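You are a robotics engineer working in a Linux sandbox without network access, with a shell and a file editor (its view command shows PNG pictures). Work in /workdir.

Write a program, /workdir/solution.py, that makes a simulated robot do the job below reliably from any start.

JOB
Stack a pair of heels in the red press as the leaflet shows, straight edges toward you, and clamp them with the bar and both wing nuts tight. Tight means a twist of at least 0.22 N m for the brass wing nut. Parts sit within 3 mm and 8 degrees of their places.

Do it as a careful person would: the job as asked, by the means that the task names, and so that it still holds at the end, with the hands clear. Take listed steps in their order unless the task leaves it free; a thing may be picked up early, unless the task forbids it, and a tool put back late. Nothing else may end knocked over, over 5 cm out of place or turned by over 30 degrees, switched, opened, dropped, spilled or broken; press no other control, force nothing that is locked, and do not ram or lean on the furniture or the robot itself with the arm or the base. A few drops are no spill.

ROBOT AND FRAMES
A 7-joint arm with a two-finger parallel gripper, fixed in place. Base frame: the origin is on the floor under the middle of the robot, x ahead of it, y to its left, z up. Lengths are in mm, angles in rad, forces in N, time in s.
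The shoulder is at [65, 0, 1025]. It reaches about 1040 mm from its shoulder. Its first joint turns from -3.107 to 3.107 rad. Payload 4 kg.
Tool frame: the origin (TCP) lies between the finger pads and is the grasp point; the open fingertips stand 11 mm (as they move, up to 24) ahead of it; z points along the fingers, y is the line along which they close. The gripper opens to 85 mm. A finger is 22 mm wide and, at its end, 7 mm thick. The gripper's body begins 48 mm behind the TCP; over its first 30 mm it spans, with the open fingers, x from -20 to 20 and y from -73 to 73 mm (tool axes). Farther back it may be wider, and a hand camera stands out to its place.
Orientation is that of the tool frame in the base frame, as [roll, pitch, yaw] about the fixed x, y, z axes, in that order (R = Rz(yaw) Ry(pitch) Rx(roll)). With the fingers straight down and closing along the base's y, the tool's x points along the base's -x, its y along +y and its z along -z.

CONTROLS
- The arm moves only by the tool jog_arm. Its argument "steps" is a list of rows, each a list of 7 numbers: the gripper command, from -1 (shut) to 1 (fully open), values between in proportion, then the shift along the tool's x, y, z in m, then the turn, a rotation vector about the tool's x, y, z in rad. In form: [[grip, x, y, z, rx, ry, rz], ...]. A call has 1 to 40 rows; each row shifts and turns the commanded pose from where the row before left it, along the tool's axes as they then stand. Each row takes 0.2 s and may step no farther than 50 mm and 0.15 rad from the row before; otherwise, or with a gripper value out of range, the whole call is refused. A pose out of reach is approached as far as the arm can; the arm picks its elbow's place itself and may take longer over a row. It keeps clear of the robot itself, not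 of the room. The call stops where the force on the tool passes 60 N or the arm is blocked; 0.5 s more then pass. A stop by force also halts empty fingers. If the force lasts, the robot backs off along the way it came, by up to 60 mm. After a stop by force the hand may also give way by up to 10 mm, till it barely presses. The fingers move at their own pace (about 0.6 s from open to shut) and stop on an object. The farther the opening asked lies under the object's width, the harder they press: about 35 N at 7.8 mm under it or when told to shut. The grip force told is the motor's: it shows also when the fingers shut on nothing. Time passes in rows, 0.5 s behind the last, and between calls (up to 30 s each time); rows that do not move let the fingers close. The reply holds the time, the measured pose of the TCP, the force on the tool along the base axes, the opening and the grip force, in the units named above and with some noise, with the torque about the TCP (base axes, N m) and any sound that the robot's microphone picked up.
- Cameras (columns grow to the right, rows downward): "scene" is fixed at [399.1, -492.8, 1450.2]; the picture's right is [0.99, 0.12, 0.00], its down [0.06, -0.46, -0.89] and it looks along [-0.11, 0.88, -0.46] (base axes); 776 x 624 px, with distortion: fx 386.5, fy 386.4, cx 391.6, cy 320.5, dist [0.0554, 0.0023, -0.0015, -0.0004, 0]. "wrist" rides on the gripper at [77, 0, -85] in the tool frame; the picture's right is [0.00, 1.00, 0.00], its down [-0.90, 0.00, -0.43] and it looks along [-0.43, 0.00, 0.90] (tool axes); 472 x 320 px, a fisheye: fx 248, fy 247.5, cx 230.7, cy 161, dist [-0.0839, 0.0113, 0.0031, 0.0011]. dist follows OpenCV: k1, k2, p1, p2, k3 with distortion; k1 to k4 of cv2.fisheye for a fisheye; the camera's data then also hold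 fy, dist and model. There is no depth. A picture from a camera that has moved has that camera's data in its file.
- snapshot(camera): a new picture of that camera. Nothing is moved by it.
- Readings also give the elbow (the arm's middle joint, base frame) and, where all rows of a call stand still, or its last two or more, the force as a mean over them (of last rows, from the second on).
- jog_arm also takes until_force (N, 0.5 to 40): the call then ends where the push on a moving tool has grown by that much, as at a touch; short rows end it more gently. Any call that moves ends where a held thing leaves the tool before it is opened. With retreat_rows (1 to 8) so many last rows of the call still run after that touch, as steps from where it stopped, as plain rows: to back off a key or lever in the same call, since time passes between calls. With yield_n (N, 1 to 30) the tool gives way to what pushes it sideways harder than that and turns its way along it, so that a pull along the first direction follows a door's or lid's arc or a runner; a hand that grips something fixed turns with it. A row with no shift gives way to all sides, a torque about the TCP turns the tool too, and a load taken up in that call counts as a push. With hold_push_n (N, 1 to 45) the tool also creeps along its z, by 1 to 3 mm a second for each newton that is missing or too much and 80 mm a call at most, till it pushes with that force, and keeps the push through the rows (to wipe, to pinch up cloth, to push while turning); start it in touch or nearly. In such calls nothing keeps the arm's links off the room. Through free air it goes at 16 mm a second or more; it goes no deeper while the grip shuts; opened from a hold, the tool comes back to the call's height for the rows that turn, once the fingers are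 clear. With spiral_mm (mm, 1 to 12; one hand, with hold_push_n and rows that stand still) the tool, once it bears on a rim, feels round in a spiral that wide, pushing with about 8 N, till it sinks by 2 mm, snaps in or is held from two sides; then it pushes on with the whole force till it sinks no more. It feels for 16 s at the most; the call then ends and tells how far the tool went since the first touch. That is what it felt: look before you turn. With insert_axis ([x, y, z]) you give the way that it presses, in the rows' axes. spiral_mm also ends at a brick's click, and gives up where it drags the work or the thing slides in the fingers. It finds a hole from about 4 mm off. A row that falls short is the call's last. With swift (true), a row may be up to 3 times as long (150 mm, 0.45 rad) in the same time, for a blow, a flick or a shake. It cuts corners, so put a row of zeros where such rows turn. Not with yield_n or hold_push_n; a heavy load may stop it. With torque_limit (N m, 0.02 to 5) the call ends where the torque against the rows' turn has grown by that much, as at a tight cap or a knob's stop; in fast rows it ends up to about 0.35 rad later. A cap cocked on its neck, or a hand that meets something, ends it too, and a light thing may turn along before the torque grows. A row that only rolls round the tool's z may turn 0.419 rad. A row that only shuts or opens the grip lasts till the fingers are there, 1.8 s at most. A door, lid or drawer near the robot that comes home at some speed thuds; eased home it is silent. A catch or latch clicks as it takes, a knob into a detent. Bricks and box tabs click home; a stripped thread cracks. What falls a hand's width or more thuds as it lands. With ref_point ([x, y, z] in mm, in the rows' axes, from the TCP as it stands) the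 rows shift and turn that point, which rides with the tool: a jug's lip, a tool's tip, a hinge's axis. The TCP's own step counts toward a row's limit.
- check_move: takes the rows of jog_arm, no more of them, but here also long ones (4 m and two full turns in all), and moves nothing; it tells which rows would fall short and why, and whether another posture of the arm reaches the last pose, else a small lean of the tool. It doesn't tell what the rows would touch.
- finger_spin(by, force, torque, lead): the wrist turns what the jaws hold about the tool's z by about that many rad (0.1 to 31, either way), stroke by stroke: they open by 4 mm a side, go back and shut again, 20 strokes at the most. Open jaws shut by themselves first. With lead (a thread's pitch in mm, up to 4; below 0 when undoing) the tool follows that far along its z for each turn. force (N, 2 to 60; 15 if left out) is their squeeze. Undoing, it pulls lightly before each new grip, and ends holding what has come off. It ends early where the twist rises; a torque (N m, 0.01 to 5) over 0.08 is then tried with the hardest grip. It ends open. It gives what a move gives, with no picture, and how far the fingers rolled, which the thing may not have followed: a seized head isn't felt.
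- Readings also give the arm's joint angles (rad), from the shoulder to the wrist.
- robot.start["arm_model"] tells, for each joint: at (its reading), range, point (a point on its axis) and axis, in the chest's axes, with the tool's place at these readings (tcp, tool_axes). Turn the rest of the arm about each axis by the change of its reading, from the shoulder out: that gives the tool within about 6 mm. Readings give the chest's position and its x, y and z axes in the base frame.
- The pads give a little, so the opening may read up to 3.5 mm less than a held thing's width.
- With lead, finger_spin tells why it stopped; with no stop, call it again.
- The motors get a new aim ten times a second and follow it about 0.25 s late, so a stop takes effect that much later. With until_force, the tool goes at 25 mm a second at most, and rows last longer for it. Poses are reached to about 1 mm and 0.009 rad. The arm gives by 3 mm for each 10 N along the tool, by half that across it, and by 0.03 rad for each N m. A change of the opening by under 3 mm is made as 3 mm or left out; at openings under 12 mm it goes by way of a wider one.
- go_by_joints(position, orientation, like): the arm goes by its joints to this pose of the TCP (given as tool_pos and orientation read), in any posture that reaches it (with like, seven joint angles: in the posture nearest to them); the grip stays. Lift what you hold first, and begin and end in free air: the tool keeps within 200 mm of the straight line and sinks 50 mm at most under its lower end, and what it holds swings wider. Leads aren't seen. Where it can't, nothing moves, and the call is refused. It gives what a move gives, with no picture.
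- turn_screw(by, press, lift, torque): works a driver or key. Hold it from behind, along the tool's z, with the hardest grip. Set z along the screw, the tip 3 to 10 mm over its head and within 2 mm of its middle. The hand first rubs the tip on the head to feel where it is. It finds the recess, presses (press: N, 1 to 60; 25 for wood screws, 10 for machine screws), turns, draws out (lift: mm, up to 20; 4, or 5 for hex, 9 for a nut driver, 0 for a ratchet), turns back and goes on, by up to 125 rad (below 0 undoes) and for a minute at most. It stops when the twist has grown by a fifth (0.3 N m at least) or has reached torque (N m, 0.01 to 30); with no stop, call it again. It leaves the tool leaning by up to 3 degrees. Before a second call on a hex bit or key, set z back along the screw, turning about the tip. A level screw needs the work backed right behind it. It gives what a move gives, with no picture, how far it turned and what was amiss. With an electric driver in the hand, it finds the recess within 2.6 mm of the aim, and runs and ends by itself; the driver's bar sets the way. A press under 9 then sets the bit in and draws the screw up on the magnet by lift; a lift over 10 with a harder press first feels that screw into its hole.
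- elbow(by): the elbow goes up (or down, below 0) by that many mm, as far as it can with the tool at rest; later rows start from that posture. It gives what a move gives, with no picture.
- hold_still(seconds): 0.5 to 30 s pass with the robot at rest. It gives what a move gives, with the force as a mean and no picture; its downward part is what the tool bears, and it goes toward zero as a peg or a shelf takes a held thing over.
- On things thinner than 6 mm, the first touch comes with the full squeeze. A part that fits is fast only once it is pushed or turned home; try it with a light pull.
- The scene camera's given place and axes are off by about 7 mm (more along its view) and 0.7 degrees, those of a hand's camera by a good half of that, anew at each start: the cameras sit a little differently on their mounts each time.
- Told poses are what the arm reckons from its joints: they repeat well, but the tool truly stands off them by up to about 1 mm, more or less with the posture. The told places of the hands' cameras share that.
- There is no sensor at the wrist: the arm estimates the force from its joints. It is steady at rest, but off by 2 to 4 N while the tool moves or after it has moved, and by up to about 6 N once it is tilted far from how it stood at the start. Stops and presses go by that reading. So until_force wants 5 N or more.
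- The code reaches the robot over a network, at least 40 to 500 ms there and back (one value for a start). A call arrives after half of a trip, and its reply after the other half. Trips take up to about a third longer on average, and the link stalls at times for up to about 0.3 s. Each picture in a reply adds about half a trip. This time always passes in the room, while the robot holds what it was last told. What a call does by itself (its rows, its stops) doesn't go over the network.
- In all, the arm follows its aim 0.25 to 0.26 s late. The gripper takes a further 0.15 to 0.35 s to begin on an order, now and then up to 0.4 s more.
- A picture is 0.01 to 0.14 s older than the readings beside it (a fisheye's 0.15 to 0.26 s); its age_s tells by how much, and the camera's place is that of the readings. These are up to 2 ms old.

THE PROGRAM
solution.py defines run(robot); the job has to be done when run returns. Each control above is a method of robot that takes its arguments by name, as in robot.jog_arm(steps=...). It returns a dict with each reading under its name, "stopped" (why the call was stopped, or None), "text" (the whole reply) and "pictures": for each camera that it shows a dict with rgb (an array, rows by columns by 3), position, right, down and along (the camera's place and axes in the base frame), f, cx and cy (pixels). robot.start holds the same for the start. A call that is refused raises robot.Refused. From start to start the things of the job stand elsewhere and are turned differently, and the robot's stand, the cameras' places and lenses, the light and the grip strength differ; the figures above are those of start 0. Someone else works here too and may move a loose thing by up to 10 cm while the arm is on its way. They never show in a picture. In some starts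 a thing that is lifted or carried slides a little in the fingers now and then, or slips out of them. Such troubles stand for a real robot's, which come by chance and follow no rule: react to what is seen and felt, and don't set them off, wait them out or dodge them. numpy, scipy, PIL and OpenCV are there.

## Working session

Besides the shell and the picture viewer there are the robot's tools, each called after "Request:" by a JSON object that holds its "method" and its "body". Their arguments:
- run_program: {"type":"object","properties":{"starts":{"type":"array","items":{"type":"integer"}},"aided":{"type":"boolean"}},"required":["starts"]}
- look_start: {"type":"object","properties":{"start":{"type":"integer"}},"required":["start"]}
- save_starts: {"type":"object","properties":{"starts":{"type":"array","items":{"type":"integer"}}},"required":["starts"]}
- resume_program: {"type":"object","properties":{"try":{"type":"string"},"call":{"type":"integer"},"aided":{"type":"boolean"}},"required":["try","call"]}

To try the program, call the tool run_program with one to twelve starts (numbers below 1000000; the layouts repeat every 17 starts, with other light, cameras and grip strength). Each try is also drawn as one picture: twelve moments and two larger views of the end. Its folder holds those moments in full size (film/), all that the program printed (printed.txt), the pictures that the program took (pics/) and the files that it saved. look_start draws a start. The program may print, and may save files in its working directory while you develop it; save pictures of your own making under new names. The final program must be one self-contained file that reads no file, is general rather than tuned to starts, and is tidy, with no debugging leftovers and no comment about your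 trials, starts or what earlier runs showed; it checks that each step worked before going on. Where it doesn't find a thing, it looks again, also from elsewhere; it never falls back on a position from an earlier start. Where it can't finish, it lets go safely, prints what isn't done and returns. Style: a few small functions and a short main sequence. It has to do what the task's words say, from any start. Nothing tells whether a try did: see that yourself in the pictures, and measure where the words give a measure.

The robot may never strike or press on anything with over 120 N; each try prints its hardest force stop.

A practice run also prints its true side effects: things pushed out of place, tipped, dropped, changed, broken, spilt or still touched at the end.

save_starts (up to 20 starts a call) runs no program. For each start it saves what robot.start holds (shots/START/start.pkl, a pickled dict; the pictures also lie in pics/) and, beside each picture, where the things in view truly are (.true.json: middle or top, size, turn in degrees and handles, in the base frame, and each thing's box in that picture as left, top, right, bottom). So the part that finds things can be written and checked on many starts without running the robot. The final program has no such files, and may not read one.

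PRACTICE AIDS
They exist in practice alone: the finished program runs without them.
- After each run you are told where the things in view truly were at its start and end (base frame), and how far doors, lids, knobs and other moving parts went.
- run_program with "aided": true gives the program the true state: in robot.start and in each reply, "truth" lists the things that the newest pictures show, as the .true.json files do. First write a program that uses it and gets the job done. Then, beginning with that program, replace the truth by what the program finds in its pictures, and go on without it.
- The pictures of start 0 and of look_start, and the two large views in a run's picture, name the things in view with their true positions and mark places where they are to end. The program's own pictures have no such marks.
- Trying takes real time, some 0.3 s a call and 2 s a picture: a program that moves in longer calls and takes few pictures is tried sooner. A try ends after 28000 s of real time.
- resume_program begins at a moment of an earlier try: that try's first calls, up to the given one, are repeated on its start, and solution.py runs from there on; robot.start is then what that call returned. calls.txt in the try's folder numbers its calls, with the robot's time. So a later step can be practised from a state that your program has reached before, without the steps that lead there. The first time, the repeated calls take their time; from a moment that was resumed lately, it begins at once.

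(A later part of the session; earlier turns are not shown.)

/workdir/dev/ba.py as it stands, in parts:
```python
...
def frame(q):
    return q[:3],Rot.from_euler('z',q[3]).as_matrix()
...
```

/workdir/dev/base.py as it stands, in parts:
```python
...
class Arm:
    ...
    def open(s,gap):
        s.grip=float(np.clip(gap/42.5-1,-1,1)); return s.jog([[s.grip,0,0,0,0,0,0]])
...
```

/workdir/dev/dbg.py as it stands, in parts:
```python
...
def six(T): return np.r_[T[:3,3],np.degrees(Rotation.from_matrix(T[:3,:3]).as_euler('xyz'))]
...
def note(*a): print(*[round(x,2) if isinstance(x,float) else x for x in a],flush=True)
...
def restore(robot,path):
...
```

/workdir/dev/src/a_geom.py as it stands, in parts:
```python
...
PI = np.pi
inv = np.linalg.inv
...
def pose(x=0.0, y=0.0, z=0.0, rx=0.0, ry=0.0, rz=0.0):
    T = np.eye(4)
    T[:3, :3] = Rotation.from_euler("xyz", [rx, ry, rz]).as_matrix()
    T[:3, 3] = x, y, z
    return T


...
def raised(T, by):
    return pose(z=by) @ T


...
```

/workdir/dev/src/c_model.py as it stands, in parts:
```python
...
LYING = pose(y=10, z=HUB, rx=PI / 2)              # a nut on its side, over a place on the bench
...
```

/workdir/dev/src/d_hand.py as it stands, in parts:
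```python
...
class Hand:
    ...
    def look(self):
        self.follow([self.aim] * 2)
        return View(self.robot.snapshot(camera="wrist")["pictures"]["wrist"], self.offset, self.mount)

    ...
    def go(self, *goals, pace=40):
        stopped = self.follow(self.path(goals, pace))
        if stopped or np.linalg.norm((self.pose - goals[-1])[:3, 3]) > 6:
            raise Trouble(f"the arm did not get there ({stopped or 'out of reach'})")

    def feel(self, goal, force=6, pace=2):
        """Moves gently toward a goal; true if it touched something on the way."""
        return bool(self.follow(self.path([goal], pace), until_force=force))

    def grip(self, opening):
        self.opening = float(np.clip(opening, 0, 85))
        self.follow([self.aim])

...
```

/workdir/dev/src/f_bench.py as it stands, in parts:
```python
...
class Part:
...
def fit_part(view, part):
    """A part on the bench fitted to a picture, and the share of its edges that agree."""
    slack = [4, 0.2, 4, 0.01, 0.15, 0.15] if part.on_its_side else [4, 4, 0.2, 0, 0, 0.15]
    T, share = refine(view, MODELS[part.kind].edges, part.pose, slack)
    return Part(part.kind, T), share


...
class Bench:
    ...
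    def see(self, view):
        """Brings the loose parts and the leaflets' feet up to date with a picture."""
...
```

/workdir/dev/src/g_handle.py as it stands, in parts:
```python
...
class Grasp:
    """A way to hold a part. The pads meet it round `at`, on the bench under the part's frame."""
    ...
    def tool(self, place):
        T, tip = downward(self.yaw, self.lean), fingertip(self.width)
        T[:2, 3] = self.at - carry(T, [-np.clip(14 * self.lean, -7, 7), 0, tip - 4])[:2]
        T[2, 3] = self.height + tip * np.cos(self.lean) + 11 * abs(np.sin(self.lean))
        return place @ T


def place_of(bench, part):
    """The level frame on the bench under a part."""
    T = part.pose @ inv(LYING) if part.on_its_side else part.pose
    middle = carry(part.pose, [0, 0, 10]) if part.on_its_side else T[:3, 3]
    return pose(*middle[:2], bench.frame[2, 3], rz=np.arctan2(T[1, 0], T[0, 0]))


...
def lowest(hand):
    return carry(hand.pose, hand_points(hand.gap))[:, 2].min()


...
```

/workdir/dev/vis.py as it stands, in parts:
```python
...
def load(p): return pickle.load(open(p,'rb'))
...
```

```bash
cd /workdir/dev && cat src/d_hand.py src/e_press.py
```

```text
# ---------------------------------------------------------------- the arm

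SHOULDER = np.array([60.0, 0, 1025])
UPPER_ARM, FOREARM, WRIST = 421.0, 314.0, 310.0
CAMERA = np.array([76.6, 0, -85])


def fingertip(gap):
    """How far the fingertips stand ahead of the TCP."""
    return np.interp(gap, [0, 21, 38, 51, 60, 70, 85], [24.2, 24.4, 22.8, 20.9, 18.9, 16.2, 11.1])


def hand_points(gap):
    """Points on the fingers, the gripper's body and the camera, in the tool frame."""
    tip, side = fingertip(gap), gap / 2
    fingers = [(tip, 11, side), (tip, 11, side + 7), (tip - 18, 11, side + 10), (tip - 40, 14, side + 26),
               (-48, 20, max(side + 31, 62)), (-78, 20, 66)]
    points = [(x * wide, y * out, z) for z, wide, out in fingers for x in np.linspace(-1, 1, 5) for y in (-1, 1)]
    return np.vstack([points, prism(circle(0, 0, 40), -78, -140), prism(circle(0, 0, 50), -160, -WRIST),
                      prism(box(22, 28), 8, -25) + CAMERA])


def bearing(T):
    return np.arctan2(T[1, 3] - SHOULDER[1], T[0, 3] - SHOULDER[0])


def posture(T):
    """The joint angles that give a pose with the elbow straight up."""
    x, y, z = carry(T, [0, 0, -WRIST]) - SHOULDER
    bend = np.arccos(np.clip((x * x + y * y + z * z - UPPER_ARM ** 2 - FOREARM ** 2)
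                             / (2 * UPPER_ARM * FOREARM), -1, 1))
    rise = np.arctan2(np.hypot(x, y), z) - np.arctan2(FOREARM * np.sin(bend), UPPER_ARM + FOREARM * np.cos(bend))
    R = (inv(pose(ry=rise + bend, rz=np.arctan2(y, x))) @ T)[:3, :3]
    return np.array([np.arctan2(y, x), rise, 0, bend, -np.arctan2(R[1, 2], R[0, 2]),
                     np.arccos(np.clip(R[2, 2], -1, 1)), -np.arctan2(-R[2, 1], R[2, 0])])


def in_reach(T, spare=0.0):
    """Whether the arm reaches a pose, with so many rad to spare in its joints."""
    joints = posture(T)
    return 0.45 + spare < joints[3] < 2.42 - spare and joints[5] < 1.95 and abs(joints[6]) < 2.7 - spare


def looking_at(point, distance, yaw, lean=0.0):
    """The tool pose that has a point in the open upper part of the hand camera's picture."""
    T = downward(yaw, lean)
    T[:3, 3] = point - carry(T, CAMERA + distance * np.array([-0.2, 0, 0.98]))
    return T


def between(start, goal, turn, pace):
    """Evenly spaced poses up to a goal, turning about the vertical by `turn`."""
    tilts = [Rotation.from_matrix((pose(rz=-heading(T)) @ T)[:3, :3]) for T in (start, goal)]
    tilt, shift = (tilts[0].inv() * tilts[1]).as_rotvec(), (goal - start)[:3, 3]
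    count = int(max(np.linalg.norm(shift) / pace, (abs(turn) + np.linalg.norm(tilt)) / 0.14)) + 1
    poses = []
    for s in np.arange(1, count + 1) / count:
        T = pose(*start[:3, 3] + s * shift, rz=heading(start) + s * turn)
        T[:3, :3] = T[:3, :3] @ (tilts[0] * Rotation.from_rotvec(s * tilt)).as_matrix()
        poses.append(T)
    return poses


class Hand:
    """The robot's tool. `aim` is the commanded pose and `pose` the measured one."""

    def __init__(self, robot):
        self.robot, self.mount = robot, np.eye(4)
        self.read(robot.start)
        self.opening = min(self.gap, 85.0)
        self.offset = robot.start["pictures"]["wrist"]["position"] - carry(self.pose, CAMERA)

    def read(self, reply):
        self.reply, self.gap = reply, reply["finger_gap"]
        self.aim = self.pose = pose(*reply["tool_pos"], *reply["orientation"])

    def look(self):
        self.follow([self.aim] * 2)
        return View(self.robot.snapshot(camera="wrist")["pictures"]["wrist"], self.offset, self.mount)

    def path(self, goals, pace):
        """Poses from the aim through goals, turning the way round that the last joint allows."""
        poses = [self.aim]
        for goal in goals:
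            turn = wrap(heading(goal) - heading(poses[-1]))
            leg = between(poses[-1], goal, turn, pace)
            last_joint = np.unwrap([self.reply["joint angles"][6]] + [posture(T)[6] for T in poses + leg])
            if abs(last_joint[-1]) > PI and abs(turn) > 0.3:
                leg = between(poses[-1], goal, turn - 2 * PI * np.sign(turn), pace)
            poses += leg + [goal]
        return poses[1:-1]

    def rows(self, poses):
        steps = [inv(A) @ B for A, B in zip([self.aim, *poses], poses)]
        return [np.r_[self.opening / 42.5 - 1, S[:3, 3] / 1000,
                      Rotation.from_matrix(S[:3, :3]).as_rotvec()].tolist() for S in steps]

    def follow(self, poses, **options):
        """Runs through poses; tells why the arm stopped short, if it did."""
        for i in range(0, len(poses), 40):
            part = poses[i:i + 40]
            self.read(self.robot.jog_arm(steps=self.rows(part), **options))
            if self.reply["stopped"]:
                return self.reply["stopped"]
            if np.linalg.norm((self.pose - part[-1])[:3, 3]) < 6:
                self.aim = part[-1]
        return None

    def go(self, *goals, pace=40):
        stopped = self.follow(self.path(goals, pace))
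        if stopped or np.linalg.norm((self.pose - goals[-1])[:3, 3]) > 6:
            raise Trouble(f"the arm did not get there ({stopped or 'out of reach'})")

    def feel(self, goal, force=6, pace=2):
        """Moves gently toward a goal; true if it touched something on the way."""
        return bool(self.follow(self.path([goal], pace), until_force=force))

    def grip(self, opening):
        self.opening = float(np.clip(opening, 0, 85))
        self.follow([self.aim])

    def unwind(self, goal):
        """Goes to a pose high over the bench and brings the elbow back up."""
        try:
            self.read(self.robot.go_by_joints(
                position=goal[:3, 3].tolist(), like=posture(goal).tolist(),
                orientation=Rotation.from_matrix(goal[:3, :3]).as_euler("xyz").tolist()))
        except self.robot.Refused:
            pass
        self.go(goal)

# ---------------------------------------------------------------- finding the press

def stencil(outline, step, margin):
    """A kernel that gives the mean inside an outline less the mean of a band around it."""
    size = int((np.hypot(*outline.T).max() + margin) / step) + 2
    inside = np.zeros((2 * size + 1,) * 2, np.uint8)
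    cv2.fillPoly(inside, [np.round((outline / step + size) * 16).astype(np.int32)], 1, shift=4)
    band = (ndimage.distance_transform_edt(1 - inside) * step <= margin) & (inside == 0)
    return (inside / inside.sum() - band / band.sum()).astype(np.float32)


def spots(likeness, outline, points, margin, turns, least):
    """Where an outline fits a map of likeness: (score, pose) pairs, the best first."""
    step = np.linalg.norm(points[0, 1] - points[0, 0])
    scores = np.array([cv2.filter2D(likeness.astype(np.float32), -1,
                                    stencil(outline @ pose(rz=turn)[:2, :2].T, step, margin),
                                    borderType=cv2.BORDER_CONSTANT) for turn in turns])
    best, zero = scores.max(0), np.arctan2(*(points[0, 1] - points[0, 0])[1::-1])
    peaks = np.argwhere((best == ndimage.maximum_filter(best, int(30 / step))) & (best > least))
    found = [(best[i, j], pose(*points[i, j], rz=zero + turns[scores[:, i, j].argmax()])) for i, j in peaks]
    return sorted(found, key=lambda spot: -spot[0])


def red_plates(view, heights):
    """Red rectangles of the plate's size in a picture, turned to face the robot."""
    found = []
    for z in heights:
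        rgb, seen, points = view.flatten(pose(400, 0, z), (600, 900), 6)
        red, green, blue = np.moveaxis(np.log(rgb + 4), -1, 0)
        likeness = np.clip((red - green - 1.5 * abs(green - blue) - 0.15) / 0.25, 0, 1) * seen
        found += spots(likeness, box(125, 50), points, 20, np.arange(0, PI, PI / 36), 0.35)
    found = [T for _, T in sorted(found, key=lambda spot: -spot[0])]
    return [T @ pose(rz=PI * (np.cos(heading(T) + PI / 2 - bearing(T)) < 0)) for T in found]


def see_press(view, guesses):
    """The pose of the empty press, if one of the guesses holds."""
    for guess in guesses:
        T, _ = refine(view, PLATE_EDGES, guess, [10, 10, 15, 0, 0, 0.1], (9, 6, 3))
        for turn in (0, PI):
            press, share = refine(view, EMPTY_PRESS, T @ pose(rz=turn), [3, 3, 5, 0, 0, 0.03])
            if share > 0.65:
                return press
    return None


def find_press(hand):
    """Looks from above at whatever might be the press, and then all round."""
    pictures = hand.robot.start["pictures"]
    level = 750.0     # a first guess of a workbench's height
    leads = [T[:3, 3] for name in ("scene", "wrist")
             for T in red_plates(View(pictures[name]), [level])[:2]]
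    leads += [SHOULDER + [520 * np.cos(a), 520 * np.sin(a), level - SHOULDER[2]] for a in (0.7, 0, -0.7, 1.4)]
    for lead in leads:
        goal = looking_at([*lead[:2], level], 400, bearing(pose(*lead)) + PI, 0.2)
        if in_reach(goal):
            hand.unwind(goal)
            view = hand.look()
            press = see_press(view, red_plates(view, level + np.arange(-80, 81, 20))[:4])
            if press is not None:
                return press
    raise Trouble("the red press was not found")


def fit_mount(sightings, press):
    """The correction of the hand camera, and the press's pose, that agree best with all pictures."""
    doubt = np.array([4, 4, 6, 0.007, 0.007, 0.007, 30, 30, 30, 0.1])

    def errors(scaled):
        x = scaled * doubt
        for view, _ in sightings:
            view.pose = view.told @ pose(*x[:6])
        T = press @ pose(*x[6:9], rz=x[9])
        return np.concatenate([3 * scaled, *(misfit(view, T, *found) for view, found in sightings)])

    x = least_squares(errors, np.zeros(10)).x * doubt
    return pose(*x[:6]), press @ pose(*x[6:9], rz=x[9])


def calibrate(hand, press):
    """Looks at the press from all sides to learn how the hand camera sits; gives the press's pose."""
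    sightings = []
    for x, distance, turn, lean in ((0, 330, 0, 0.3), (-70, 210, 0, 0.45), (70, 210, 0, 0), (40, 190, -1.2, 0),
                                    (0, 210, -2.3, 0), (0, 230, -1.2, 0.4), (0, 230, 1.2, 0.4),
                                    (0, 210, 2.3, 0), (-40, 190, 1.2, 0)):
        goal = looking_at(carry(press, [x, 0, 0]), distance, bearing(press) + PI + turn, lean)
        if in_reach(goal):
            hand.go(goal)
            view = hand.look()
            seen = see_press(view, [press])
            if seen is not None:
                found = match(view, EMPTY_PRESS, seen, 1.5)
                sightings.append((view, [values[abs(misfit(view, seen, *found)) < 0.8] for values in found]))
                hand.mount, press = fit_mount(sightings, press)
    if len(sightings) < 4:
        raise Trouble("the press is not seen well enough")
    return press
```

```bash
cd /workdir/dev && cat src/f_bench.py src/g_handle.py src/h_nuts.py
```

```text
# ---------------------------------------------------------------- what lies on the bench

@dataclass(eq=False)
class Part:
    kind: str
    pose: np.ndarray

    @property
    def corners(self):
        return carry(self.pose, MODELS[self.kind].body)

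    @property
    def on_its_side(self):
        return self.pose[2, 2] < 0.7


def likenesses(rgb, grey):
    """For each name of COLOURS, how likely each cell is to show it."""
    red, green, blue = np.moveaxis(np.log((rgb + 4) / (grey + 4)), -1, 0)
    tones = np.dstack([(red + green + blue) / 3, red - green, green - blue])
    doubt = np.array([np.sum(((tones - colour) / [0.2, 0.12, 0.12]) ** 2, -1) for colour in COLOURS.values()])
    odds = np.exp(doubt.min(0) - doubt)
    return dict(zip(COLOURS, odds / odds.sum(0)))


def fit_part(view, part):
    """A part on the bench fitted to a picture, and the share of its edges that agree."""
    slack = [4, 0.2, 4, 0.01, 0.15, 0.15] if part.on_its_side else [4, 4, 0.2, 0, 0, 0.15]
    T, share = refine(view, MODELS[part.kind].edges, part.pose, slack)
    return Part(part.kind, T), share


def sight(view, kind, likeness, points):
    """The parts of a kind that a picture shows lying on the bench."""
    turns = np.arange(0, PI, PI / 45) if kind == "bar" else np.arange(0, 2 * PI, PI / 12)
    for _, spot in spots(likeness, MODELS[kind].outline, points, 8, turns, 0.35)[:4]:
        guesses = [raised(spot, -LIFT) @ pose(rz=turn) for turn in ([0] if kind == "bar" else [0, 0.3, -0.3, PI])]
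        if kind == "nut":
            guesses = [guess @ LYING for guess in guesses]
        part, share = max((fit_part(view, Part(kind, guess)) for guess in guesses), key=lambda fit: fit[1])
        if share > 0.6:
            yield part


def distance(points, corners):
    """About how far the nearest of some points lies outside a convex body."""
    faces = ConvexHull(corners).equations
    return (points @ faces[:, :3].T + faces[:, 3]).max(1).min()


class Bench:
    """The press and what lies or stands round it. `frame` is the press frame, let down to the bench."""
    MIDDLE, HALF, CELL = (-40, 0), (400, 230), 2.5

    def __init__(self, press):
        self.press, self.frame = press, raised(press, -PLATE)
        self.loose, self.placed = [], []
        self.columns = self.MIDDLE[0] + np.arange(-self.HALF[0], self.HALF[0] + 1, self.CELL)
        self.leaflet_foot = np.full(len(self.columns), 1e3)

    def local(self, T):
        return (inv(self.frame) @ T)[:3, 3]

    def see(self, view):
        """Brings the loose parts and the leaflets' feet up to date with a picture."""
        rgb, seen, points = view.flatten(self.frame @ pose(*self.MIDDLE, LIFT), self.HALF, self.CELL)
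        x, y, _ = np.moveaxis(carry(inv(self.frame), points), -1, 0)
        ray = view.pose[:3, 3] - points
        seen &= (ray[..., 2] > 0.62 * np.linalg.norm(ray, axis=-1)) & ((abs(x) > 124) | (abs(y) > 49))
        maps = likenesses(rgb, np.median(rgb[seen & (abs(y) < 170)], 0))
        for kind in MODELS:
            for part in sight(view, kind, maps[kind] * seen, points):
                self.loose = [old for old in self.loose if apart(old.pose, part.pose) > 22 + 40 * (old.kind == kind == "bar")] + [part]
        white = (maps["bar"] > 0.6) & seen & (y > 100)
        paper = ndimage.binary_opening(ndimage.binary_closing(white, np.ones((5, 5))), np.ones((4, 12)))
        for part in self.loose:
            paper &= np.any(abs(carry(inv(part.pose), points)[..., :2]) > [125, 28], -1) | (part.kind != "bar")
        self.leaflet_foot = np.minimum(self.leaflet_foot, np.where(paper, y, 1e3).min(0))

    def room(self, points, but=None):
        """How far some points stay from everything on the bench."""
        bodies = [carry(self.press, body) for body in PRESS_BODIES]
        bodies += [part.corners for part in self.loose + self.placed if part is not but]
        x, y, z = carry(inv(self.frame), points).T[..., None]
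        leaflets = np.maximum(abs(x - self.columns) - 5, self.leaflet_foot + 0.33 * z - y - 5).min()
        near = [body for body in bodies if np.all((body.min(0) - 30 < points) & (points < body.max(0) + 30), 1).any()]
        return min([30, leaflets] + [distance(points, body) for body in near])


def travel(hand, bench, goal):
    """Up, across and down to a pose, turning only with the fingers down and well clear of the leaflets."""
    def high(T):
        return raised(T, max(0, 125 - bench.local(T)[2]))

    def turning_place(T):
        x, y, z = bench.local(T)
        places = [pose(*carry(bench.frame, [x * s, min(y, 50) * s, z])) @ downward(heading(T))
                  for s in (1, 0.8, 0.6, 0.4, 0.2)]
        return next(filter(in_reach, places), places[-1])

    start, end = high(hand.aim), high(goal)
    ways = [start, end, goal]
    if abs(wrap(heading(start) - heading(end))) > 0.2:
        ways[1:1] = turning_place(start), turning_place(end)
    hand.go(*(T for T, last in zip(ways, [hand.aim] + ways) if T is goal or not np.allclose(T, last)))


def survey(hand, bench):
    """Looks over the whole bench from above, afresh."""
    bench.loose = []
    for x, y in ((-190, -90), (-190, 100), (170, 100), (170, -90)):
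        goal = looking_at(carry(bench.frame, [x, y, 0]), 360, heading(bench.frame) - PI / 2, 0.2)
        home = looking_at(bench.frame[:3, 3], 360, heading(bench.frame) - PI / 2, 0.2)
        goal = next(T for T in [*between(home, goal, 0, 15)[::-1], home] if in_reach(T) or T is home)
        travel(hand, bench, goal)
        bench.see(hand.look())


# ---------------------------------------------------------------- taking and putting down

@dataclass
class Grasp:
    """A way to hold a part. The pads meet it round `at`, on the bench under the part's frame."""
    at: tuple
    yaw: float
    width: float
    lean: float = 0.0
    height: float = 1.0      # of the fingers' lowest corner
    play: float = 10.0       # how much wider the jaws come down

    def tool(self, place):
        T, tip = downward(self.yaw, self.lean), fingertip(self.width)
        T[:2, 3] = self.at - carry(T, [-np.clip(14 * self.lean, -7, 7), 0, tip - 4])[:2]
        T[2, 3] = self.height + tip * np.cos(self.lean) + 11 * abs(np.sin(self.lean))
        return place @ T


def place_of(bench, part):
    """The level frame on the bench under a part."""
    T = part.pose @ inv(LYING) if part.on_its_side else part.pose
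    middle = carry(part.pose, [0, 0, 10]) if part.on_its_side else T[:3, 3]
    return pose(*middle[:2], bench.frame[2, 3], rz=np.arctan2(T[1, 0], T[0, 0]))


def square_grasp(kind, yaw):
    """The grasp with which a lift or the bar goes into the press."""
    if kind == "bar":
        return Grasp((-9 * np.cos(yaw), 0), yaw, 34, height=2)
    return Grasp((0, (LAYERS[kind] - 25) / 2), yaw, LAYERS[kind] + 29)


def any_grasps(part):
    """All the grasps that will do to move a part, the surest first."""
    if part.kind == "bar":
        grasps = [Grasp((0, 0), 0, 34, height=2)]
    elif part.kind == "nut":
        grasps = [Grasp((0, -4.5), PI / 2, 38, height=-0.5), Grasp((0, 0), 0, 20)]
    else:
        radius = LAYERS[part.kind]
        corner = np.hypot(0.936 * radius, 29)
        grasps = [square_grasp(part.kind, 0), Grasp((0, -2), PI / 2, 2 * radius)]
        for side in (-1, 1):
            way = np.array([side * 0.936 * radius, -29]) / corner
            grasps += [Grasp([0, 2] + way * (corner - radius) / 2, np.arctan2(way[0], -way[1]), corner + radius)]
    return [replace(grasp, yaw=grasp.yaw + turn, lean=lean, play=play)
            for lean, play, grasp, turn in product((0, 0.3, -0.3, 0.55, 0.8, 1.0), (10, 5), grasps, (0, PI))]


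def workable(bench, grasp, place, part, spare=0.0):
    """Whether the arm reaches a grasp and the hand finds room there."""
    T = grasp.tool(place)
    return (in_reach(T, spare) and in_reach(raised(T, 110), spare)
            and bench.room(carry(T, hand_points(grasp.width + grasp.play)), but=part) > 1.5)


def lowest(hand):
    return carry(hand.pose, hand_points(hand.gap))[:, 2].min()


def close_in(hand, bench, part, grasp):
    """Comes down over a part, looking at it on the way; gives the part as it lies now."""
    hand.opening = grasp.width + grasp.play
    travel(hand, bench, raised(grasp.tool(place_of(bench, part)), 105))
    bench.loose.remove(part)
    bench.see(hand.look())
    same = [seen for seen in bench.loose if seen.kind == part.kind and apart(seen.pose, part.pose) < 20]
    if not same:
        raise Trouble(f"the {part.kind} part is not where it was")
    part = same[0]
    if part.kind == "bar" and abs(wrap(heading(part.pose) + grasp.yaw - heading(hand.pose))) > PI / 2:
        part.pose = part.pose @ pose(rz=PI)
    if not workable(bench, grasp, place_of(bench, part), part):
        raise Trouble(f"there is no room to take the {part.kind} part this way")
    travel_down = raised(grasp.tool(place_of(bench, part)), 30)
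    hand.go(raised(travel_down, 75), travel_down)
    seen, share = fit_part(hand.look(), part)
    if share < 0.4:
        bench.loose.remove(part)
        raise Trouble(f"the {part.kind} part has gone")
    part.pose = seen.pose
    return part


def take(hand, bench, part, grasp):
    """Picks a part off the bench; gives its pose in the tool frame."""
    part = close_in(hand, bench, part, grasp)
    goal = grasp.tool(place_of(bench, part))
    hand.go(raised(goal, 20))
    touched = hand.feel(raised(goal, -14), pace=3)
    level = lowest(hand) - bench.frame[2, 3]
    note("touch", touched, level)
    if not touched or level > 4.5:
        hand.go(raised(hand.pose, 30))
        raise Trouble(f"the fingers did not come down beside the {part.kind} part")
    hand.go(raised(goal, level + 0.3))
    hand.grip(0)
    note("gap", hand.gap, grasp.width, six(inv(goal) @ hand.pose))
    bench.loose.remove(part)
    if abs(hand.gap - grasp.width) > 4.5:
        let_go(hand, grasp.width + grasp.play)
        raise Trouble(f"the {part.kind} part is not in the fingers")
    held = inv(hand.pose) @ raised(part.pose, level + 0.3 + (grasp.tool(place_of(bench, part)) - goal)[2, 3])
    held[1, 3] = (inv(goal) @ part.pose)[1, 3]
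    return held


def let_go(hand, opening):
    hand.grip(opening)
    hand.go(raised(hand.aim, 45))


def free_places(bench, part):
    """Places on the bench with room round them, the nearest to a part first."""
    xs, ys = np.arange(-240, 241, 30), np.arange(-170, 111, 35)
    places = [bench.frame @ pose(x, y) for x, y in product(xs, ys)]
    return sorted(places, key=lambda place: apart(place, part.pose))


def shift(hand, bench, part, wanted):
    """Moves a part to where the wanted grasp can be had."""
    here = place_of(bench, part)
    body = carry(inv(here), part.corners)
    for grasp in (grasp for grasp in any_grasps(part) if workable(bench, grasp, here, part)):
        for place in free_places(bench, part):
            for turn in sorted(np.arange(-PI, PI, PI / 6), key=abs):
                there = pose(*place[:3, 3], rz=heading(here) + turn)
                if (all(workable(bench, replace(g, play=25), there, part, 0.3) for g in (grasp, wanted))
                        and bench.room(carry(there, body), but=part) > 25):
                    note("shift", part.kind, grasp, bench.local(here), bench.local(there), turn)
                    held = take(hand, bench, part, grasp)
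                    travel(hand, bench, raised(grasp.tool(there), 10))
                    hand.feel(raised(grasp.tool(there), -8))
                    bench.loose.append(Part(part.kind, there @ inv(here) @ part.pose))
                    let_go(hand, grasp.width + 14)
                    return
    raise Trouble(f"the {part.kind} part cannot be taken where it lies")


def fetch(hand, bench, kind, wanted):
    """Takes a part of a kind with the wanted grasp, moving it first if need be."""
    for _ in range(4):
        parts = sorted((part for part in bench.loose if part.kind == kind), key=lambda part: apart(part.pose, bench.frame))
        if not parts:
            survey(hand, bench)
            continue
        for part, play in product(parts, (10, 6)):
            if workable(bench, replace(wanted, play=play), place_of(bench, part), part):
                return take(hand, bench, part, replace(wanted, play=play))
        shift(hand, bench, parts[0], wanted)
    raise Trouble(f"no {kind} part was found")


# ---------------------------------------------------------------- into the press

def line_up(hand, bench, kind, held, seat, height):
    """Brings a held part right over its seat (press frame) by looking at both; gives the tool's pose when seated."""
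    press = bench.press
    for _ in range(4):
        travel_to = raised(press @ seat, height - seat[2, 3]) @ inv(held)
        hand.go(travel_to)
        view = hand.look()
        side = np.sign(bench.local(view.pose)[0])
        press, clear = refine(view, PLATE_EDGES.where(side * PLATE_EDGES.points[:, 0] > 20), press, [2, 2, 1, 0.002, 0.002, 0.005])
        T, share = refine(view, MODELS[kind].edges, hand.pose @ held, [3, 1, 0.7, 0.02, 0.05, 0.05], (6, 3, 1.5))
        note("line_up", round(clear, 2), round(share, 2), "press", six(inv(bench.press) @ press), "slip", six(inv(hand.pose @ held) @ T), "off", six(inv(press @ seat) @ T))
        if clear < 0.4 or share < 0.4:
            raise Trouble(f"the {kind} part is not seen well over the press")
        held = inv(hand.pose) @ T
        off = inv(press @ seat) @ T
        if np.hypot(*off[:2, 3]) < 0.7 and abs(heading(off)) < 0.02:
            break
    return press, held


# ---------------------------------------------------------------- the wing nuts

ROLL_UP = 1.2       # the hand's lean when it sets a nut on its foot
SIDE_PINCH = Grasp((0, -8), PI / 2, 38, height=-0.5)
TOP_PINCH = Grasp((0, 0), PI / 2, 38, height=6)


def stand_up(hand, bench):
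    """Takes a lying nut by its wing tips, tips the hand over and sets the nut on its foot."""
    held = fetch(hand, bench, "nut", SIDE_PINCH)
    nut = Part("nut", hand.pose @ held)
    for place, yaw in product(free_places(bench, Part("nut", bench.frame @ pose(y=-140))), (0, PI)):
        T = downward(heading(bench.frame) + yaw, ROLL_UP)
        T[:3, 3] = place[:3, 3] - carry(T @ held, [0, 0, 0]) + [0, 0, 3]
        if (all(in_reach(raised(T, up)) for up in (0, 110)) and abs(posture(T)[4]) < 1.8
                and bench.room(carry(T, hand_points(60))) > 20):
            break
    else:
        raise Trouble("there is no room to stand a nut up")
    note("stand", bench.local(place), yaw, posture(T), six(T @ held))
    over = raised(T, 125 - bench.local(T)[2])
    level = pose(*over[:3, 3]) @ downward(heading(T))
    travel(hand, bench, level)
    hand.go(over, raised(T, 12)); rep('over', hand)
    seen, share = refine(hand.look(), MODELS["nut"].edges, hand.pose @ held, [1, 2, 2, 0.1, 0.05, 0.05])
    note('in hand', share, six(inv(hand.pose @ held) @ seen))
    hand.feel(raised(T, -8), force=5); rep('down', hand); note(six(inv(place) @ hand.pose @ held), hand.reply['joint angles'])
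    hand.look()
    hand.grip(56)
    hand.look()
    hand.go(over, level)
    return Part("nut", pose(*place[:3, 3], rz=heading(T) + PI / 2))


def wind(hand, axis, by, step, **options):
    """Turns the hand clockwise about an upright axis; tells why it stopped short, if it did."""
    count = int(abs(by) / step) + 1
    return hand.follow([axis @ pose(rz=-by * (i + 1) / count) @ inv(axis) @ hand.aim for i in range(count)], **options)
```

```bash
cd /workdir/dev && cat dbg.py mk.sh && for f in e7 e8 e9 e11 e12 e13; do echo "#### $f"; cat $f.py; done; cat lib.py sheet.py crop.py
```

```text
# ---- development only
import pickle
np.set_printoptions(precision=2,suppress=True,linewidth=170)
def six(T): return np.r_[T[:3,3],np.degrees(Rotation.from_matrix(T[:3,:3]).as_euler('xyz'))]
def rep(n,h):
    r=h.reply; print(n,r['t'],six(h.pose),'F',r['wrist_force'],r['torque'],'gap',r['finger_gap'],r['finger_force'],(r['stopped'] or '')[:70],[l for l in r['text'].split('\n') if 'ound' in l and 'stopped' not in l])
_look=Hand.look; _n=[0]
def _lk(self):
    import sys
    v=_look(self); _n[0]+=1; who=sys._getframe(1).f_code.co_name
    pickle.dump(dict(pic=v.lens,offset=self.offset,mount=self.mount,pose=self.pose,gap=self.gap,t=self.reply['t'],who=who),open(f'v{_n[0]:03d}_{who}.pkl','wb'))
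    return v
Hand.look=_lk
def note(*a): print(*[round(x,2) if isinstance(x,float) else x for x in a],flush=True)
def dump(name,**k): pickle.dump(k,open(name+'.pkl','wb'))
def ncalls():
    return _calls[0]
_calls=[0]
def counted(robot):
    class R:
        def __getattr__(self,k):
            f=getattr(robot,k)
            if k in('start','Refused'): return f
            def g(*a,**kw):
                _calls[0]+=1
                return f(*a,**kw)
            return g
    return R()
def keep(name,hand,bench):
    note('KEEP',name,ncalls(),hand.reply['t'])
    dump('state_'+name,mount=hand.mount,offset=hand.offset,opening=hand.opening,aim=hand.aim,press=bench.press,foot=bench.leaflet_foot,
         loose=[(p.kind,p.pose) for p in bench.loose],placed=[(p.kind,p.pose) for p in bench.placed],calls=ncalls())
def restore(robot,path):
    d=pickle.load(open('/workdir/runs/'+path+'.pkl','rb'))
    hand=Hand.__new__(Hand); hand.robot=counted(robot); hand.read(robot.start); _calls[0]=d.get('calls',0)
    hand.mount,hand.offset,hand.opening=d['mount'],d['offset'],d['opening']
    if 'aim' in d: hand.aim=d['aim']
    bench=Bench(d['press']); bench.leaflet_foot=d['foot']
    bench.loose=[Part(*p) for p in d['loose']]; bench.placed=[Part(*p) for p in d['placed']]
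    return hand,bench
#!/bin/sh
cd /workdir/dev; cat src/*.py "$@" > ../solution.py; python3 -m py_compile ../solution.py
#### e7

def run(robot):
    hand=Hand(robot)
    press=calibrate(hand,find_press(hand)); note(six(press),six(hand.mount))
    a=hand.look(); b=hand.look(); note('still',six(inv(see_press(a,[press]))@see_press(b,[press])))
    bench=Bench(press); survey(hand,bench)
    note([(p.kind,bench.local(p.pose)[:2].round().tolist()) for p in bench.loose]); note(bench.leaflet_foot[::12])
    for level,kind in enumerate(LAYERS):
        for side in (-1,1):
            seat=pose(side*HEEL_X,0,level*LIFT)
            for attempt in range(3):
              try:
                if abs(hand.reply['joint angles'][2])>0.6:
                    home=looking_at(carry(bench.frame,[0,-40,0]),330,bearing(press)+PI,0.2); travel(hand,bench,home); hand.unwind(home); note('unwound',hand.reply['joint angles'])
                held=fetch(hand,bench,kind,square_grasp(kind,PI*(side>0)))
                travel(hand,bench,raised(press@seat,PIN_TOP+5-seat[2,3])@inv(held))
                p,held=line_up(hand,bench,kind,held,seat,PIN_TOP+5)
                a0=hand.aim
                t=hand.feel(raised(hand.aim,-(PIN_TOP+5-seat[2,3])-6),force=8)
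                off=inv(p@seat)@hand.pose@held
                note(kind,side,'down',t,six(off),hand.reply['wrist_force'],hand.reply['t'],hand.reply['joint angles'])
                if off[2,3]>3:
                    hand.look(); return
                let_go(hand,hand.gap+10)
                bench.placed.append(Part(kind,press@seat))
                break
              except Trouble as e:
                note('TROUBLE',e)
                if hand.opening==0: return
    survey(hand,bench)
#### e8

def run(robot):
    hand,bench=restore(robot,'009_start0/state_end'); press=bench.press
    seat=pose(0,0,32); kind='bar'
    held=fetch(hand,bench,kind,square_grasp(kind,0))
    travel(hand,bench,raised(press@seat,STUD_TOP+5-32)@inv(held)); rep('hover',hand)
    p,held=line_up(hand,bench,kind,held,seat,STUD_TOP+5)
    t=hand.feel(raised(hand.aim,-31),force=10)
    off=inv(p@seat)@hand.pose@held
    note(kind,'down',t,six(off)); rep('bar',hand); hand.look()
    if off[2,3]>3: return
    let_go(hand,hand.gap+14); bench.placed.append(Part(kind,press@seat)); keep('bar',hand,bench)
    nut=stand_up(hand,bench)
    hand.opening=50
    travel(hand,bench,raised(TOP_PINCH.tool(nut.pose@pose(rz=PI)),60))
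    seen,share=fit_part(hand.look(),nut); note(six(inv(nut.pose)@seen.pose),share)
    bench.loose.append(seen); keep('up',hand,bench)
#### e9

def turn(hand,by,step=0.2,sink=0.0,**o):
    n=int(round(abs(by)/step)); A=hand.aim
    return hand.follow([A@pose(z=sink*by*(i+1)/n/2/PI,rz=by*(i+1)/n) for i in range(n)],**o)
def run(robot):
    hand,bench=restore(robot,'010_start0/state_up'); press=bench.press
    nut=[p for p in bench.loose if not p.on_its_side][0]
    g=replace(TOP_PINCH,yaw=-PI/2)
    hand.go(raised(g.tool(nut.pose),30)); nut.pose=fit_part(hand.look(),nut)[0].pose
    hand.go(g.tool(nut.pose)); hand.grip(0); held=inv(hand.pose)@nut.pose; held[1,3]=0; rep('grip',hand); bench.loose.remove(nut)
    seat=pose(-STUD_X,0,44,rz=PI/2)
    travel(hand,bench,raised(press@seat,STUD_TOP+8-44)@inv(held)); rep('hover',hand)
    p,held=line_up(hand,bench,'nut',held,seat,STUD_TOP+6); keep('hover',hand,bench); note(six(held))
    def st(n):
        r=hand.reply; note(n,six(inv(p@seat)@hand.pose@held),'F',r['wrist_force'],r['torque'],r['finger_gap'],round(r['joint angles'][6],2),(r['stopped'] or '')[:60],[l for l in r['text'].split('\n') if 'ound' in l])
    st('before')
    hand.feel(raised(hand.aim,-16),force=6,pace=1); st('touch'); hand.look()
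    for i in range(7):
        turn(hand,0.5,0.25,hold_push_n=6,torque_limit=0.3); st(f'turn{i}')
    hand.look(); note(hand.reply['text']); keep('started',hand,bench)
    hand.grip(50); st('open'); hand.look()
#### e11

def run(robot):
    hand,bench=restore(robot,'013_start0/state_one'); press=bench.press
    def st(n):
        r=hand.reply; note(n,six(inv(press)@hand.pose)[[0,1,2,5]],'F',r['wrist_force'],r['torque'],r['finger_gap'],np.round(r['joint angles'],2)[[2,6]],(r['stopped'] or '')[:200],[l for l in r['text'].split('\n') if 'ound' in l])
    def at(side,yaw): return pose(*carry(press,[side*STUD_X,0,44+7+22.8]))@downward(yaw)
    def stroke(side,**o):
        y=heading(hand.pose); hand.grip(48)
        hand.follow([at(side,y)]); wind(hand,pose(*hand.aim[:3,3]),-PI,0.41); hand.grip(0)
        return wind(hand,pose(*hand.aim[:3,3]),PI,0.41,**o)
    home=looking_at(carry(bench.frame,[0,-40,0]),330,bearing(press)+PI,0.2); travel(hand,bench,home); hand.unwind(home)
    nut=stand_up(hand,bench)
    g=replace(TOP_PINCH,yaw=-PI/2); hand.opening=50
    travel(hand,bench,raised(g.tool(nut.pose),30)); nut.pose=fit_part(hand.look(),nut)[0].pose
    hand.go(g.tool(nut.pose)); hand.grip(0); held=inv(hand.pose)@nut.pose; held[1,3]=0; note(six(held))
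    seat=pose(STUD_X,0,44,rz=-PI/2)
    travel(hand,bench,raised(press@seat,STUD_TOP+8-44)@inv(held))
    p,held=line_up(hand,bench,'nut',held,seat,STUD_TOP+6); keep('hover2',hand,bench); note(six(held))
    hand.feel(raised(hand.aim,-16),force=6,pace=1); st('touch')
    axis=pose(*(hand.pose@held)[:3,3])
    wind(hand,axis,-3.2,0.14,hold_push_n=5); st('back')
    note('pull',hand.feel(raised(hand.aim,3),force=6,pace=1)); st('pull')
    hand.feel(raised(hand.aim,-8),force=6,pace=1); st('touch')
    wind(hand,axis,4.2,0.14,hold_push_n=5); st('fwd')
    note('pull',hand.feel(raised(hand.aim,8),force=8,pace=1)); st('pull')
    for i in range(8): stroke(1); st(f's{i}')
    keep('two',hand,bench)
    for k in range(4):
        y=heading(hand.pose); hand.grip(48); hand.follow([at(1,y)]); wind(hand,pose(*hand.aim[:3,3]),-PI,0.41); hand.grip(0); st('grip')
        for i in range(8):
            s=wind(hand,pose(*hand.aim[:3,3]),PI/8,0.1,torque_limit=0.5); st(f't{k}.{i}')
            if s: return
#### e12

def run(robot):
    hand,bench=restore(robot,'013_start0/state_one'); hand.aim=hand.pose; hand.opening=48
    rep('start',hand); note(lowest(hand)-bench.frame[2,3]); hand.look()
    for o in (43,39,35.5,32,28):
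        hand.grip(o); rep(str(o),hand); hand.look()
#### e13

def rolled(view,place):
    return max((fit_part(view,Part('nut',place@LYING@pose(rz=r))) for r in (-.37,0,.37)),key=lambda f:f[1])
def run(robot):
    hand,bench=restore(robot,'013_start0/state_one'); hand.aim=hand.pose; hand.opening=48
    v=hand.look(); bench.loose=[]; bench.see(v); nut=bench.loose[0]; nut=fit_part(v,nut)[0]; note(six(nut.pose))
    place=place_of(bench,nut)
    g=Grasp((0,-5),PI/2,23,height=HUB+1.6)
    hand.opening=23; hand.go(raised(g.tool(place),14)); 
    hand.feel(raised(g.tool(place),-8),force=5,pace=1); rep('press',hand); note(lowest(hand)-bench.frame[2,3],six(inv(g.tool(place))@hand.pose)); hand.look()
    hand.go(raised(hand.aim,6)); hand.look()
    hand.grip(48); rep('open',hand); nut,sh=rolled(hand.look(),place); note(six(nut.pose),sh)
    hand.robot.hold_still(seconds=3); nut,sh=rolled(hand.look(),place); note(six(nut.pose),sh)
    hand.go(replace(SIDE_PINCH,height=1).tool(place_of(bench,nut))); hand.grip(0); rep('grip',hand); hand.look()
import glob, pickle, os, sys
_d=os.path.dirname(os.path.abspath(__file__))
for _f in sorted(glob.glob(_d+'/src/*.py')): exec(compile(open(_f).read(),_f,'exec'))
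from vis import load, save, grid
np.set_printoptions(precision=2,suppress=True,linewidth=170)
def six(T): return np.r_[T[:3,3],np.degrees(Rotation.from_matrix(T[:3,:3]).as_euler('xyz'))]
def overlay(view,items,s=3,box=None):
    im=cv2.resize(view.lens['rgb'],None,fx=s,fy=s,interpolation=cv2.INTER_CUBIC)
    for e,T,col in items:
        for u,v in e.seen(view,T)[1]: cv2.circle(im,(int((u+.5)*s*16-8),int((v+.5)*s*16-8)),14,col,-1,cv2.LINE_AA,4)
    if box: im=im[box[1]*s:box[3]*s,box[0]*s:box[2]*s]
    return im
import json
def views(d,who='*'):
    return [pickle.load(open(f,'rb')) for f in sorted(glob.glob(f'{d}/v*_{who}.pkl'))]
def truth(s):
    return json.load(open(sorted(glob.glob(f'{_d}/../shots/{s%17}/pics/*scene*.true.json'))[0]))
def note(*a): print(*a)
from lib import *
d=sys.argv[1]; fs=[]
for a in sys.argv[2:]: fs+=sorted(glob.glob(f'../runs/{d}/v{a}*.pkl'))
ims=[]
for f in fs:
    im=cv2.resize(load(f)['pic']['rgb'],None,fx=1.5,fy=1.5,interpolation=cv2.INTER_CUBIC)
    cv2.putText(im,os.path.basename(f)[:-4],(5,20),0,.6,(255,255,0),2); ims.append(im)
save('/tmp/a.png',grid(ims,2))
from lib import *
d=sys.argv[1]; fs=[]
for a in sys.argv[2:]: fs+=sorted(glob.glob(f'../runs/{d}/v{a}*.pkl'))
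ims=[]
for f in fs:
    im=cv2.resize(load(f)['pic']['rgb'][160:280,160:305],None,fx=3.4,fy=3.4,interpolation=cv2.INTER_CUBIC)
    im=np.clip(im*1.4,0,255).astype(np.uint8)
    cv2.putText(im,os.path.basename(f)[:-4],(5,20),0,.6,(255,255,0),2); ims.append(im)
save('/tmp/a.png',grid(ims,3))
```

View /workdir/start0/pics/000_scene.png

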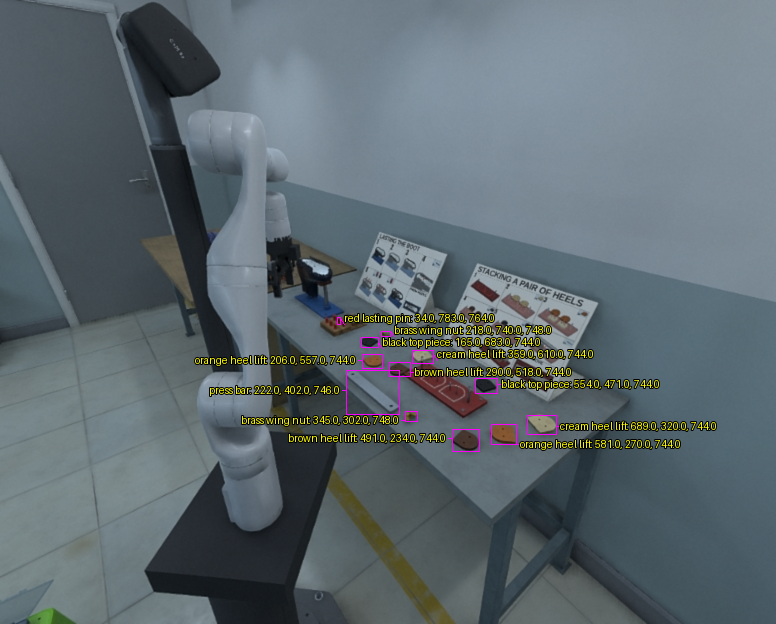

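```bash
cd /workdir/runs && ls && for r in 015 016 017 018; do echo "## $r"; cat ${r}_*/printed.txt | cut -c1-230; done; cd ../dev; python3 crop.py 016_start0 0; python3 - <<'E'
import json,glob
t=json.load(open(sorted(glob.glob('/workdir/shots/2/pics/*scene*.true.json'))[0]))
print([x for x in (t if isinstance(t,list) else t.get('things',t)) if 'nut' in str(x)])
E
```

```text
002_start1
003_start14
004_start14
005_start14
006_start14
007_start12
008_start0
008_start1
008_start11
008_start13
008_start15
008_start16
008_start2
008_start3
008_start5
008_start7
008_start8
008_start9
009_start0
010_start0
011_start0
012_start0
013_start0
014_start0
015_start0
016_start0
017_start0
018_start0
## 015
shift nut Grasp(at=(0, -4.5), yaw=1.5707963267948966, width=38, lean=0.3, height=-0.5, play=10) [-365.04   58.88    0.  ] [-240.    5.    0.] -0.0
touch True -0.5
gap 38.0 38 [ 0.17  0.3  -0.07  0.04  0.23 -0.01]
touch True -0.65
gap 0.0 38 [ 0.17  0.37 -1.15 -0.02  0.4   0.08]
Traceback (most recent call last):
  File "solution.py", line 911, in run
    nut=stand_up(hand,bench)
  File "solution.py", line 830, in stand_up
    held = fetch(hand, bench, "nut", SIDE_PINCH)
  File "solution.py", line 794, in fetch
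    return take(hand, bench, part, replace(wanted, play=play))
  File "solution.py", line 747, in take
    raise Trouble(f"the {part.kind} part is not in the fingers")
<run_path>.Trouble: the nut part is not in the fingers
## 016
start 657.0 [ 269.6   622.2   762.2  -179.91   -0.17   57.64] F [0.6, 0.2, 2.5] [-0.23, 0.09, 0.06] gap 48.5 0.0  []
0.6
43 659.4 [ 269.9   622.4   762.3  -179.91   -0.17   57.64] F [0.4, 0.7, 2.8] [-0.38, 0.25, 0.14] gap 43.6 0.0  []
39 661.7 [ 269.9   622.4   762.5  -179.91   -0.17   57.64] F [0.3, 0.7, 3.0] [-0.43, 0.1, 0.01] gap 39.6 0.0  []
35.5 664.2 [271.1  622.4  763.7  179.98  -0.4   57.58] F [0.8, 0.9, 3.8] [-0.39, 0.07, 0.06] gap 26.7 0.1 stopped in row 1: the held thing left the tool; the commanded pose is  []
32 666.8 [270.7  622.4  764.   179.97  -0.29  57.58] F [0.9, 0.5, 3.0] [-0.41, 0.22, 0.12] gap 31.7 0.1  []
28 669.4 [270.7  622.4  764.   179.97  -0.29  57.58] F [0.9, 0.6, 2.9] [-0.42, 0.21, 0.12] gap 27.7 0.1  []
## 017
[260.17 607.34 748.46  89.32  21.89 147.83]
press 661.8 [ 270.    618.8   770.2  -179.79   -0.11   57.7 ] F [0.6, 0.5, 3.9] [-0.31, 0.18, 0.19] gap 26.1 1.6 stopped in row 22: the force on the tool changed by as much as was ask []
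5.94
open 664.3 [ 270.1   618.9   770.3  -179.91   -0.11   57.7 ] F [0.4, 0.9, 2.4] [-0.33, 0.15, 0.18] gap 45.9 0.1  []
[261.88 606.24 748.75  89.97  -1.48 148.53]
[260.62 607.86 748.79  90.59  -6.7  143.4 ]
grip 672.9 [ 272.5   626.    773.   -179.79   -0.52   53.  ] F [2.0, 2.0, 11.7] [-0.18, 0.43, 0.14] gap 7.6 34.8  []
## 018
[260.03 607.28 748.52  89.2   22.06 147.53]
press 659.8 [ 267.8   620.1   774.2  -179.91    0.     57.3 ] F [1.2, 0.3, 3.9] [-0.32, 0.42, 0.09] gap 22.4 0.1 stopped in row 18: the force on the tool changed by as much as was ask []
9.65 [-0.01 -0.27  0.36  0.09  0.    0.23]
open 664.3 [ 267.8   619.8   780.5  -179.91   -0.11   57.3 ] F [1.3, 0.5, 1.1] [-0.31, 0.21, 0.15] gap 48.8 0.0  []
[260.89 607.63 748.75  89.71   3.04 142.47] 0.17
[262.02 606.27 749.63  93.51  25.18 155.66] 0.24
grip 673.1 [270.3  625.9  773.2  179.68  -0.4   65.83] F [0.7, 0.6, 13.4] [-0.38, 0.09, 0.15] gap 8.9 34.8  []
[{'name': 'brass wing nut', 'centre': [459.0, 398.0, 748.0], 'size': [38.0, 17.0, 21.0], 'yaw': -62.0, 'tilt': 90, 'foot_top_z': [734.0, 762.0], 'box': [325, 320, 343, 335]}, {'name': 'brass wing nut', 'centre': [362.0, 337.0, 748.0], 'size': [38.0, 17.0, 21.0], 'yaw': -80.0, 'tilt': 90, 'foot_top_z': [740.0, 757.0], 'box': [351, 266, 368, 283]}]
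```

View /tmp/a.png

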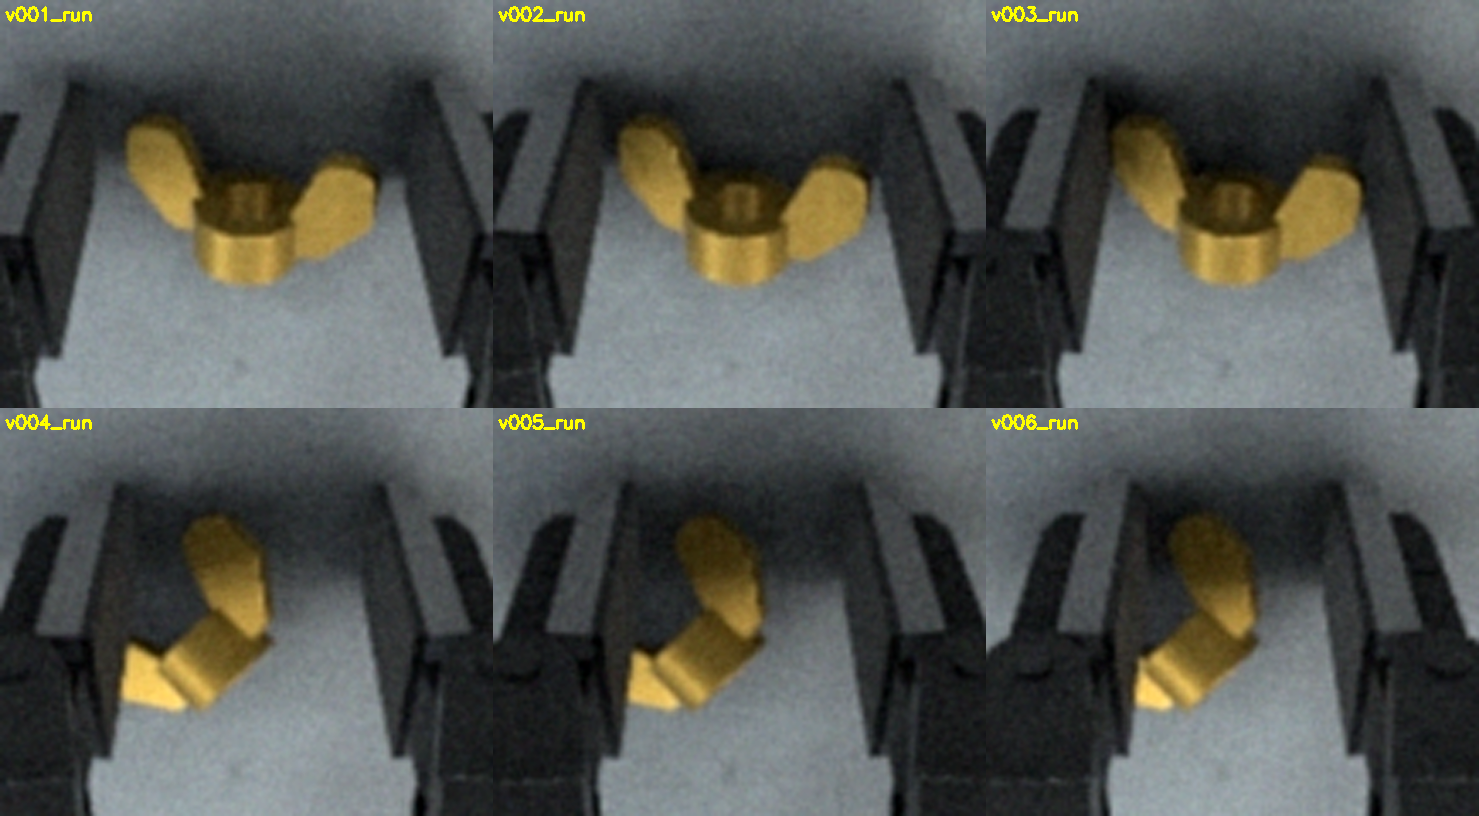

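```bash
cd /workdir/dev && cat > e14.py <<'E'

def rolled(view,place):
    return max((fit_part(view,Part('nut',place@LYING@pose(rz=r))) for r in (-.37,0,.37)),key=lambda f:f[1])
def run(robot):
    hand,bench=restore(robot,'013_start0/state_one'); hand.aim=hand.pose; hand.opening=48
    v=hand.look(); bench.loose=[]; bench.see(v); nut=bench.loose[0]; nut=fit_part(v,nut)[0]; note(six(nut.pose))
    place=place_of(bench,nut); low=-np.sign(nut.pose[2,0]); note('low',low)
    def show(n):
        s,sh=rolled(hand.look(),place@pose(x=(inv(place)@hand.pose)[0,3]+low*(hand.gap/2-19)))
        note(n,'tip',round(lowest(hand)-bench.frame[2,3],1),'hand',six(inv(place)@hand.pose)[:2],'gap',hand.gap,'nut',six(inv(place@LYING)@s.pose),round(sh,2),hand.reply['wrist_force'])
    def at(x,h): return Grasp((low*x,-6),PI/2,45,height=h).tool(place)
    hand.opening=45; hand.go(at(-1.5,14)); hand.feel(at(-1.5,-8),pace=2); lv=lowest(hand)-bench.frame[2,3]; show('down')
    hand.go(at(-1.5,lv+.3),at(-4,lv+.3),pace=1); show('near')
    hand.go(at(-10,lv+7),pace=1); show('drag')
    show('again')
    hand.grip(41); show('41')
    hand.grip(0); show('shut')
    hand.go(raised(hand.aim,15)); show('lift')
E
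./mk.sh dbg.py e14.py
```

```text
(no output)
```

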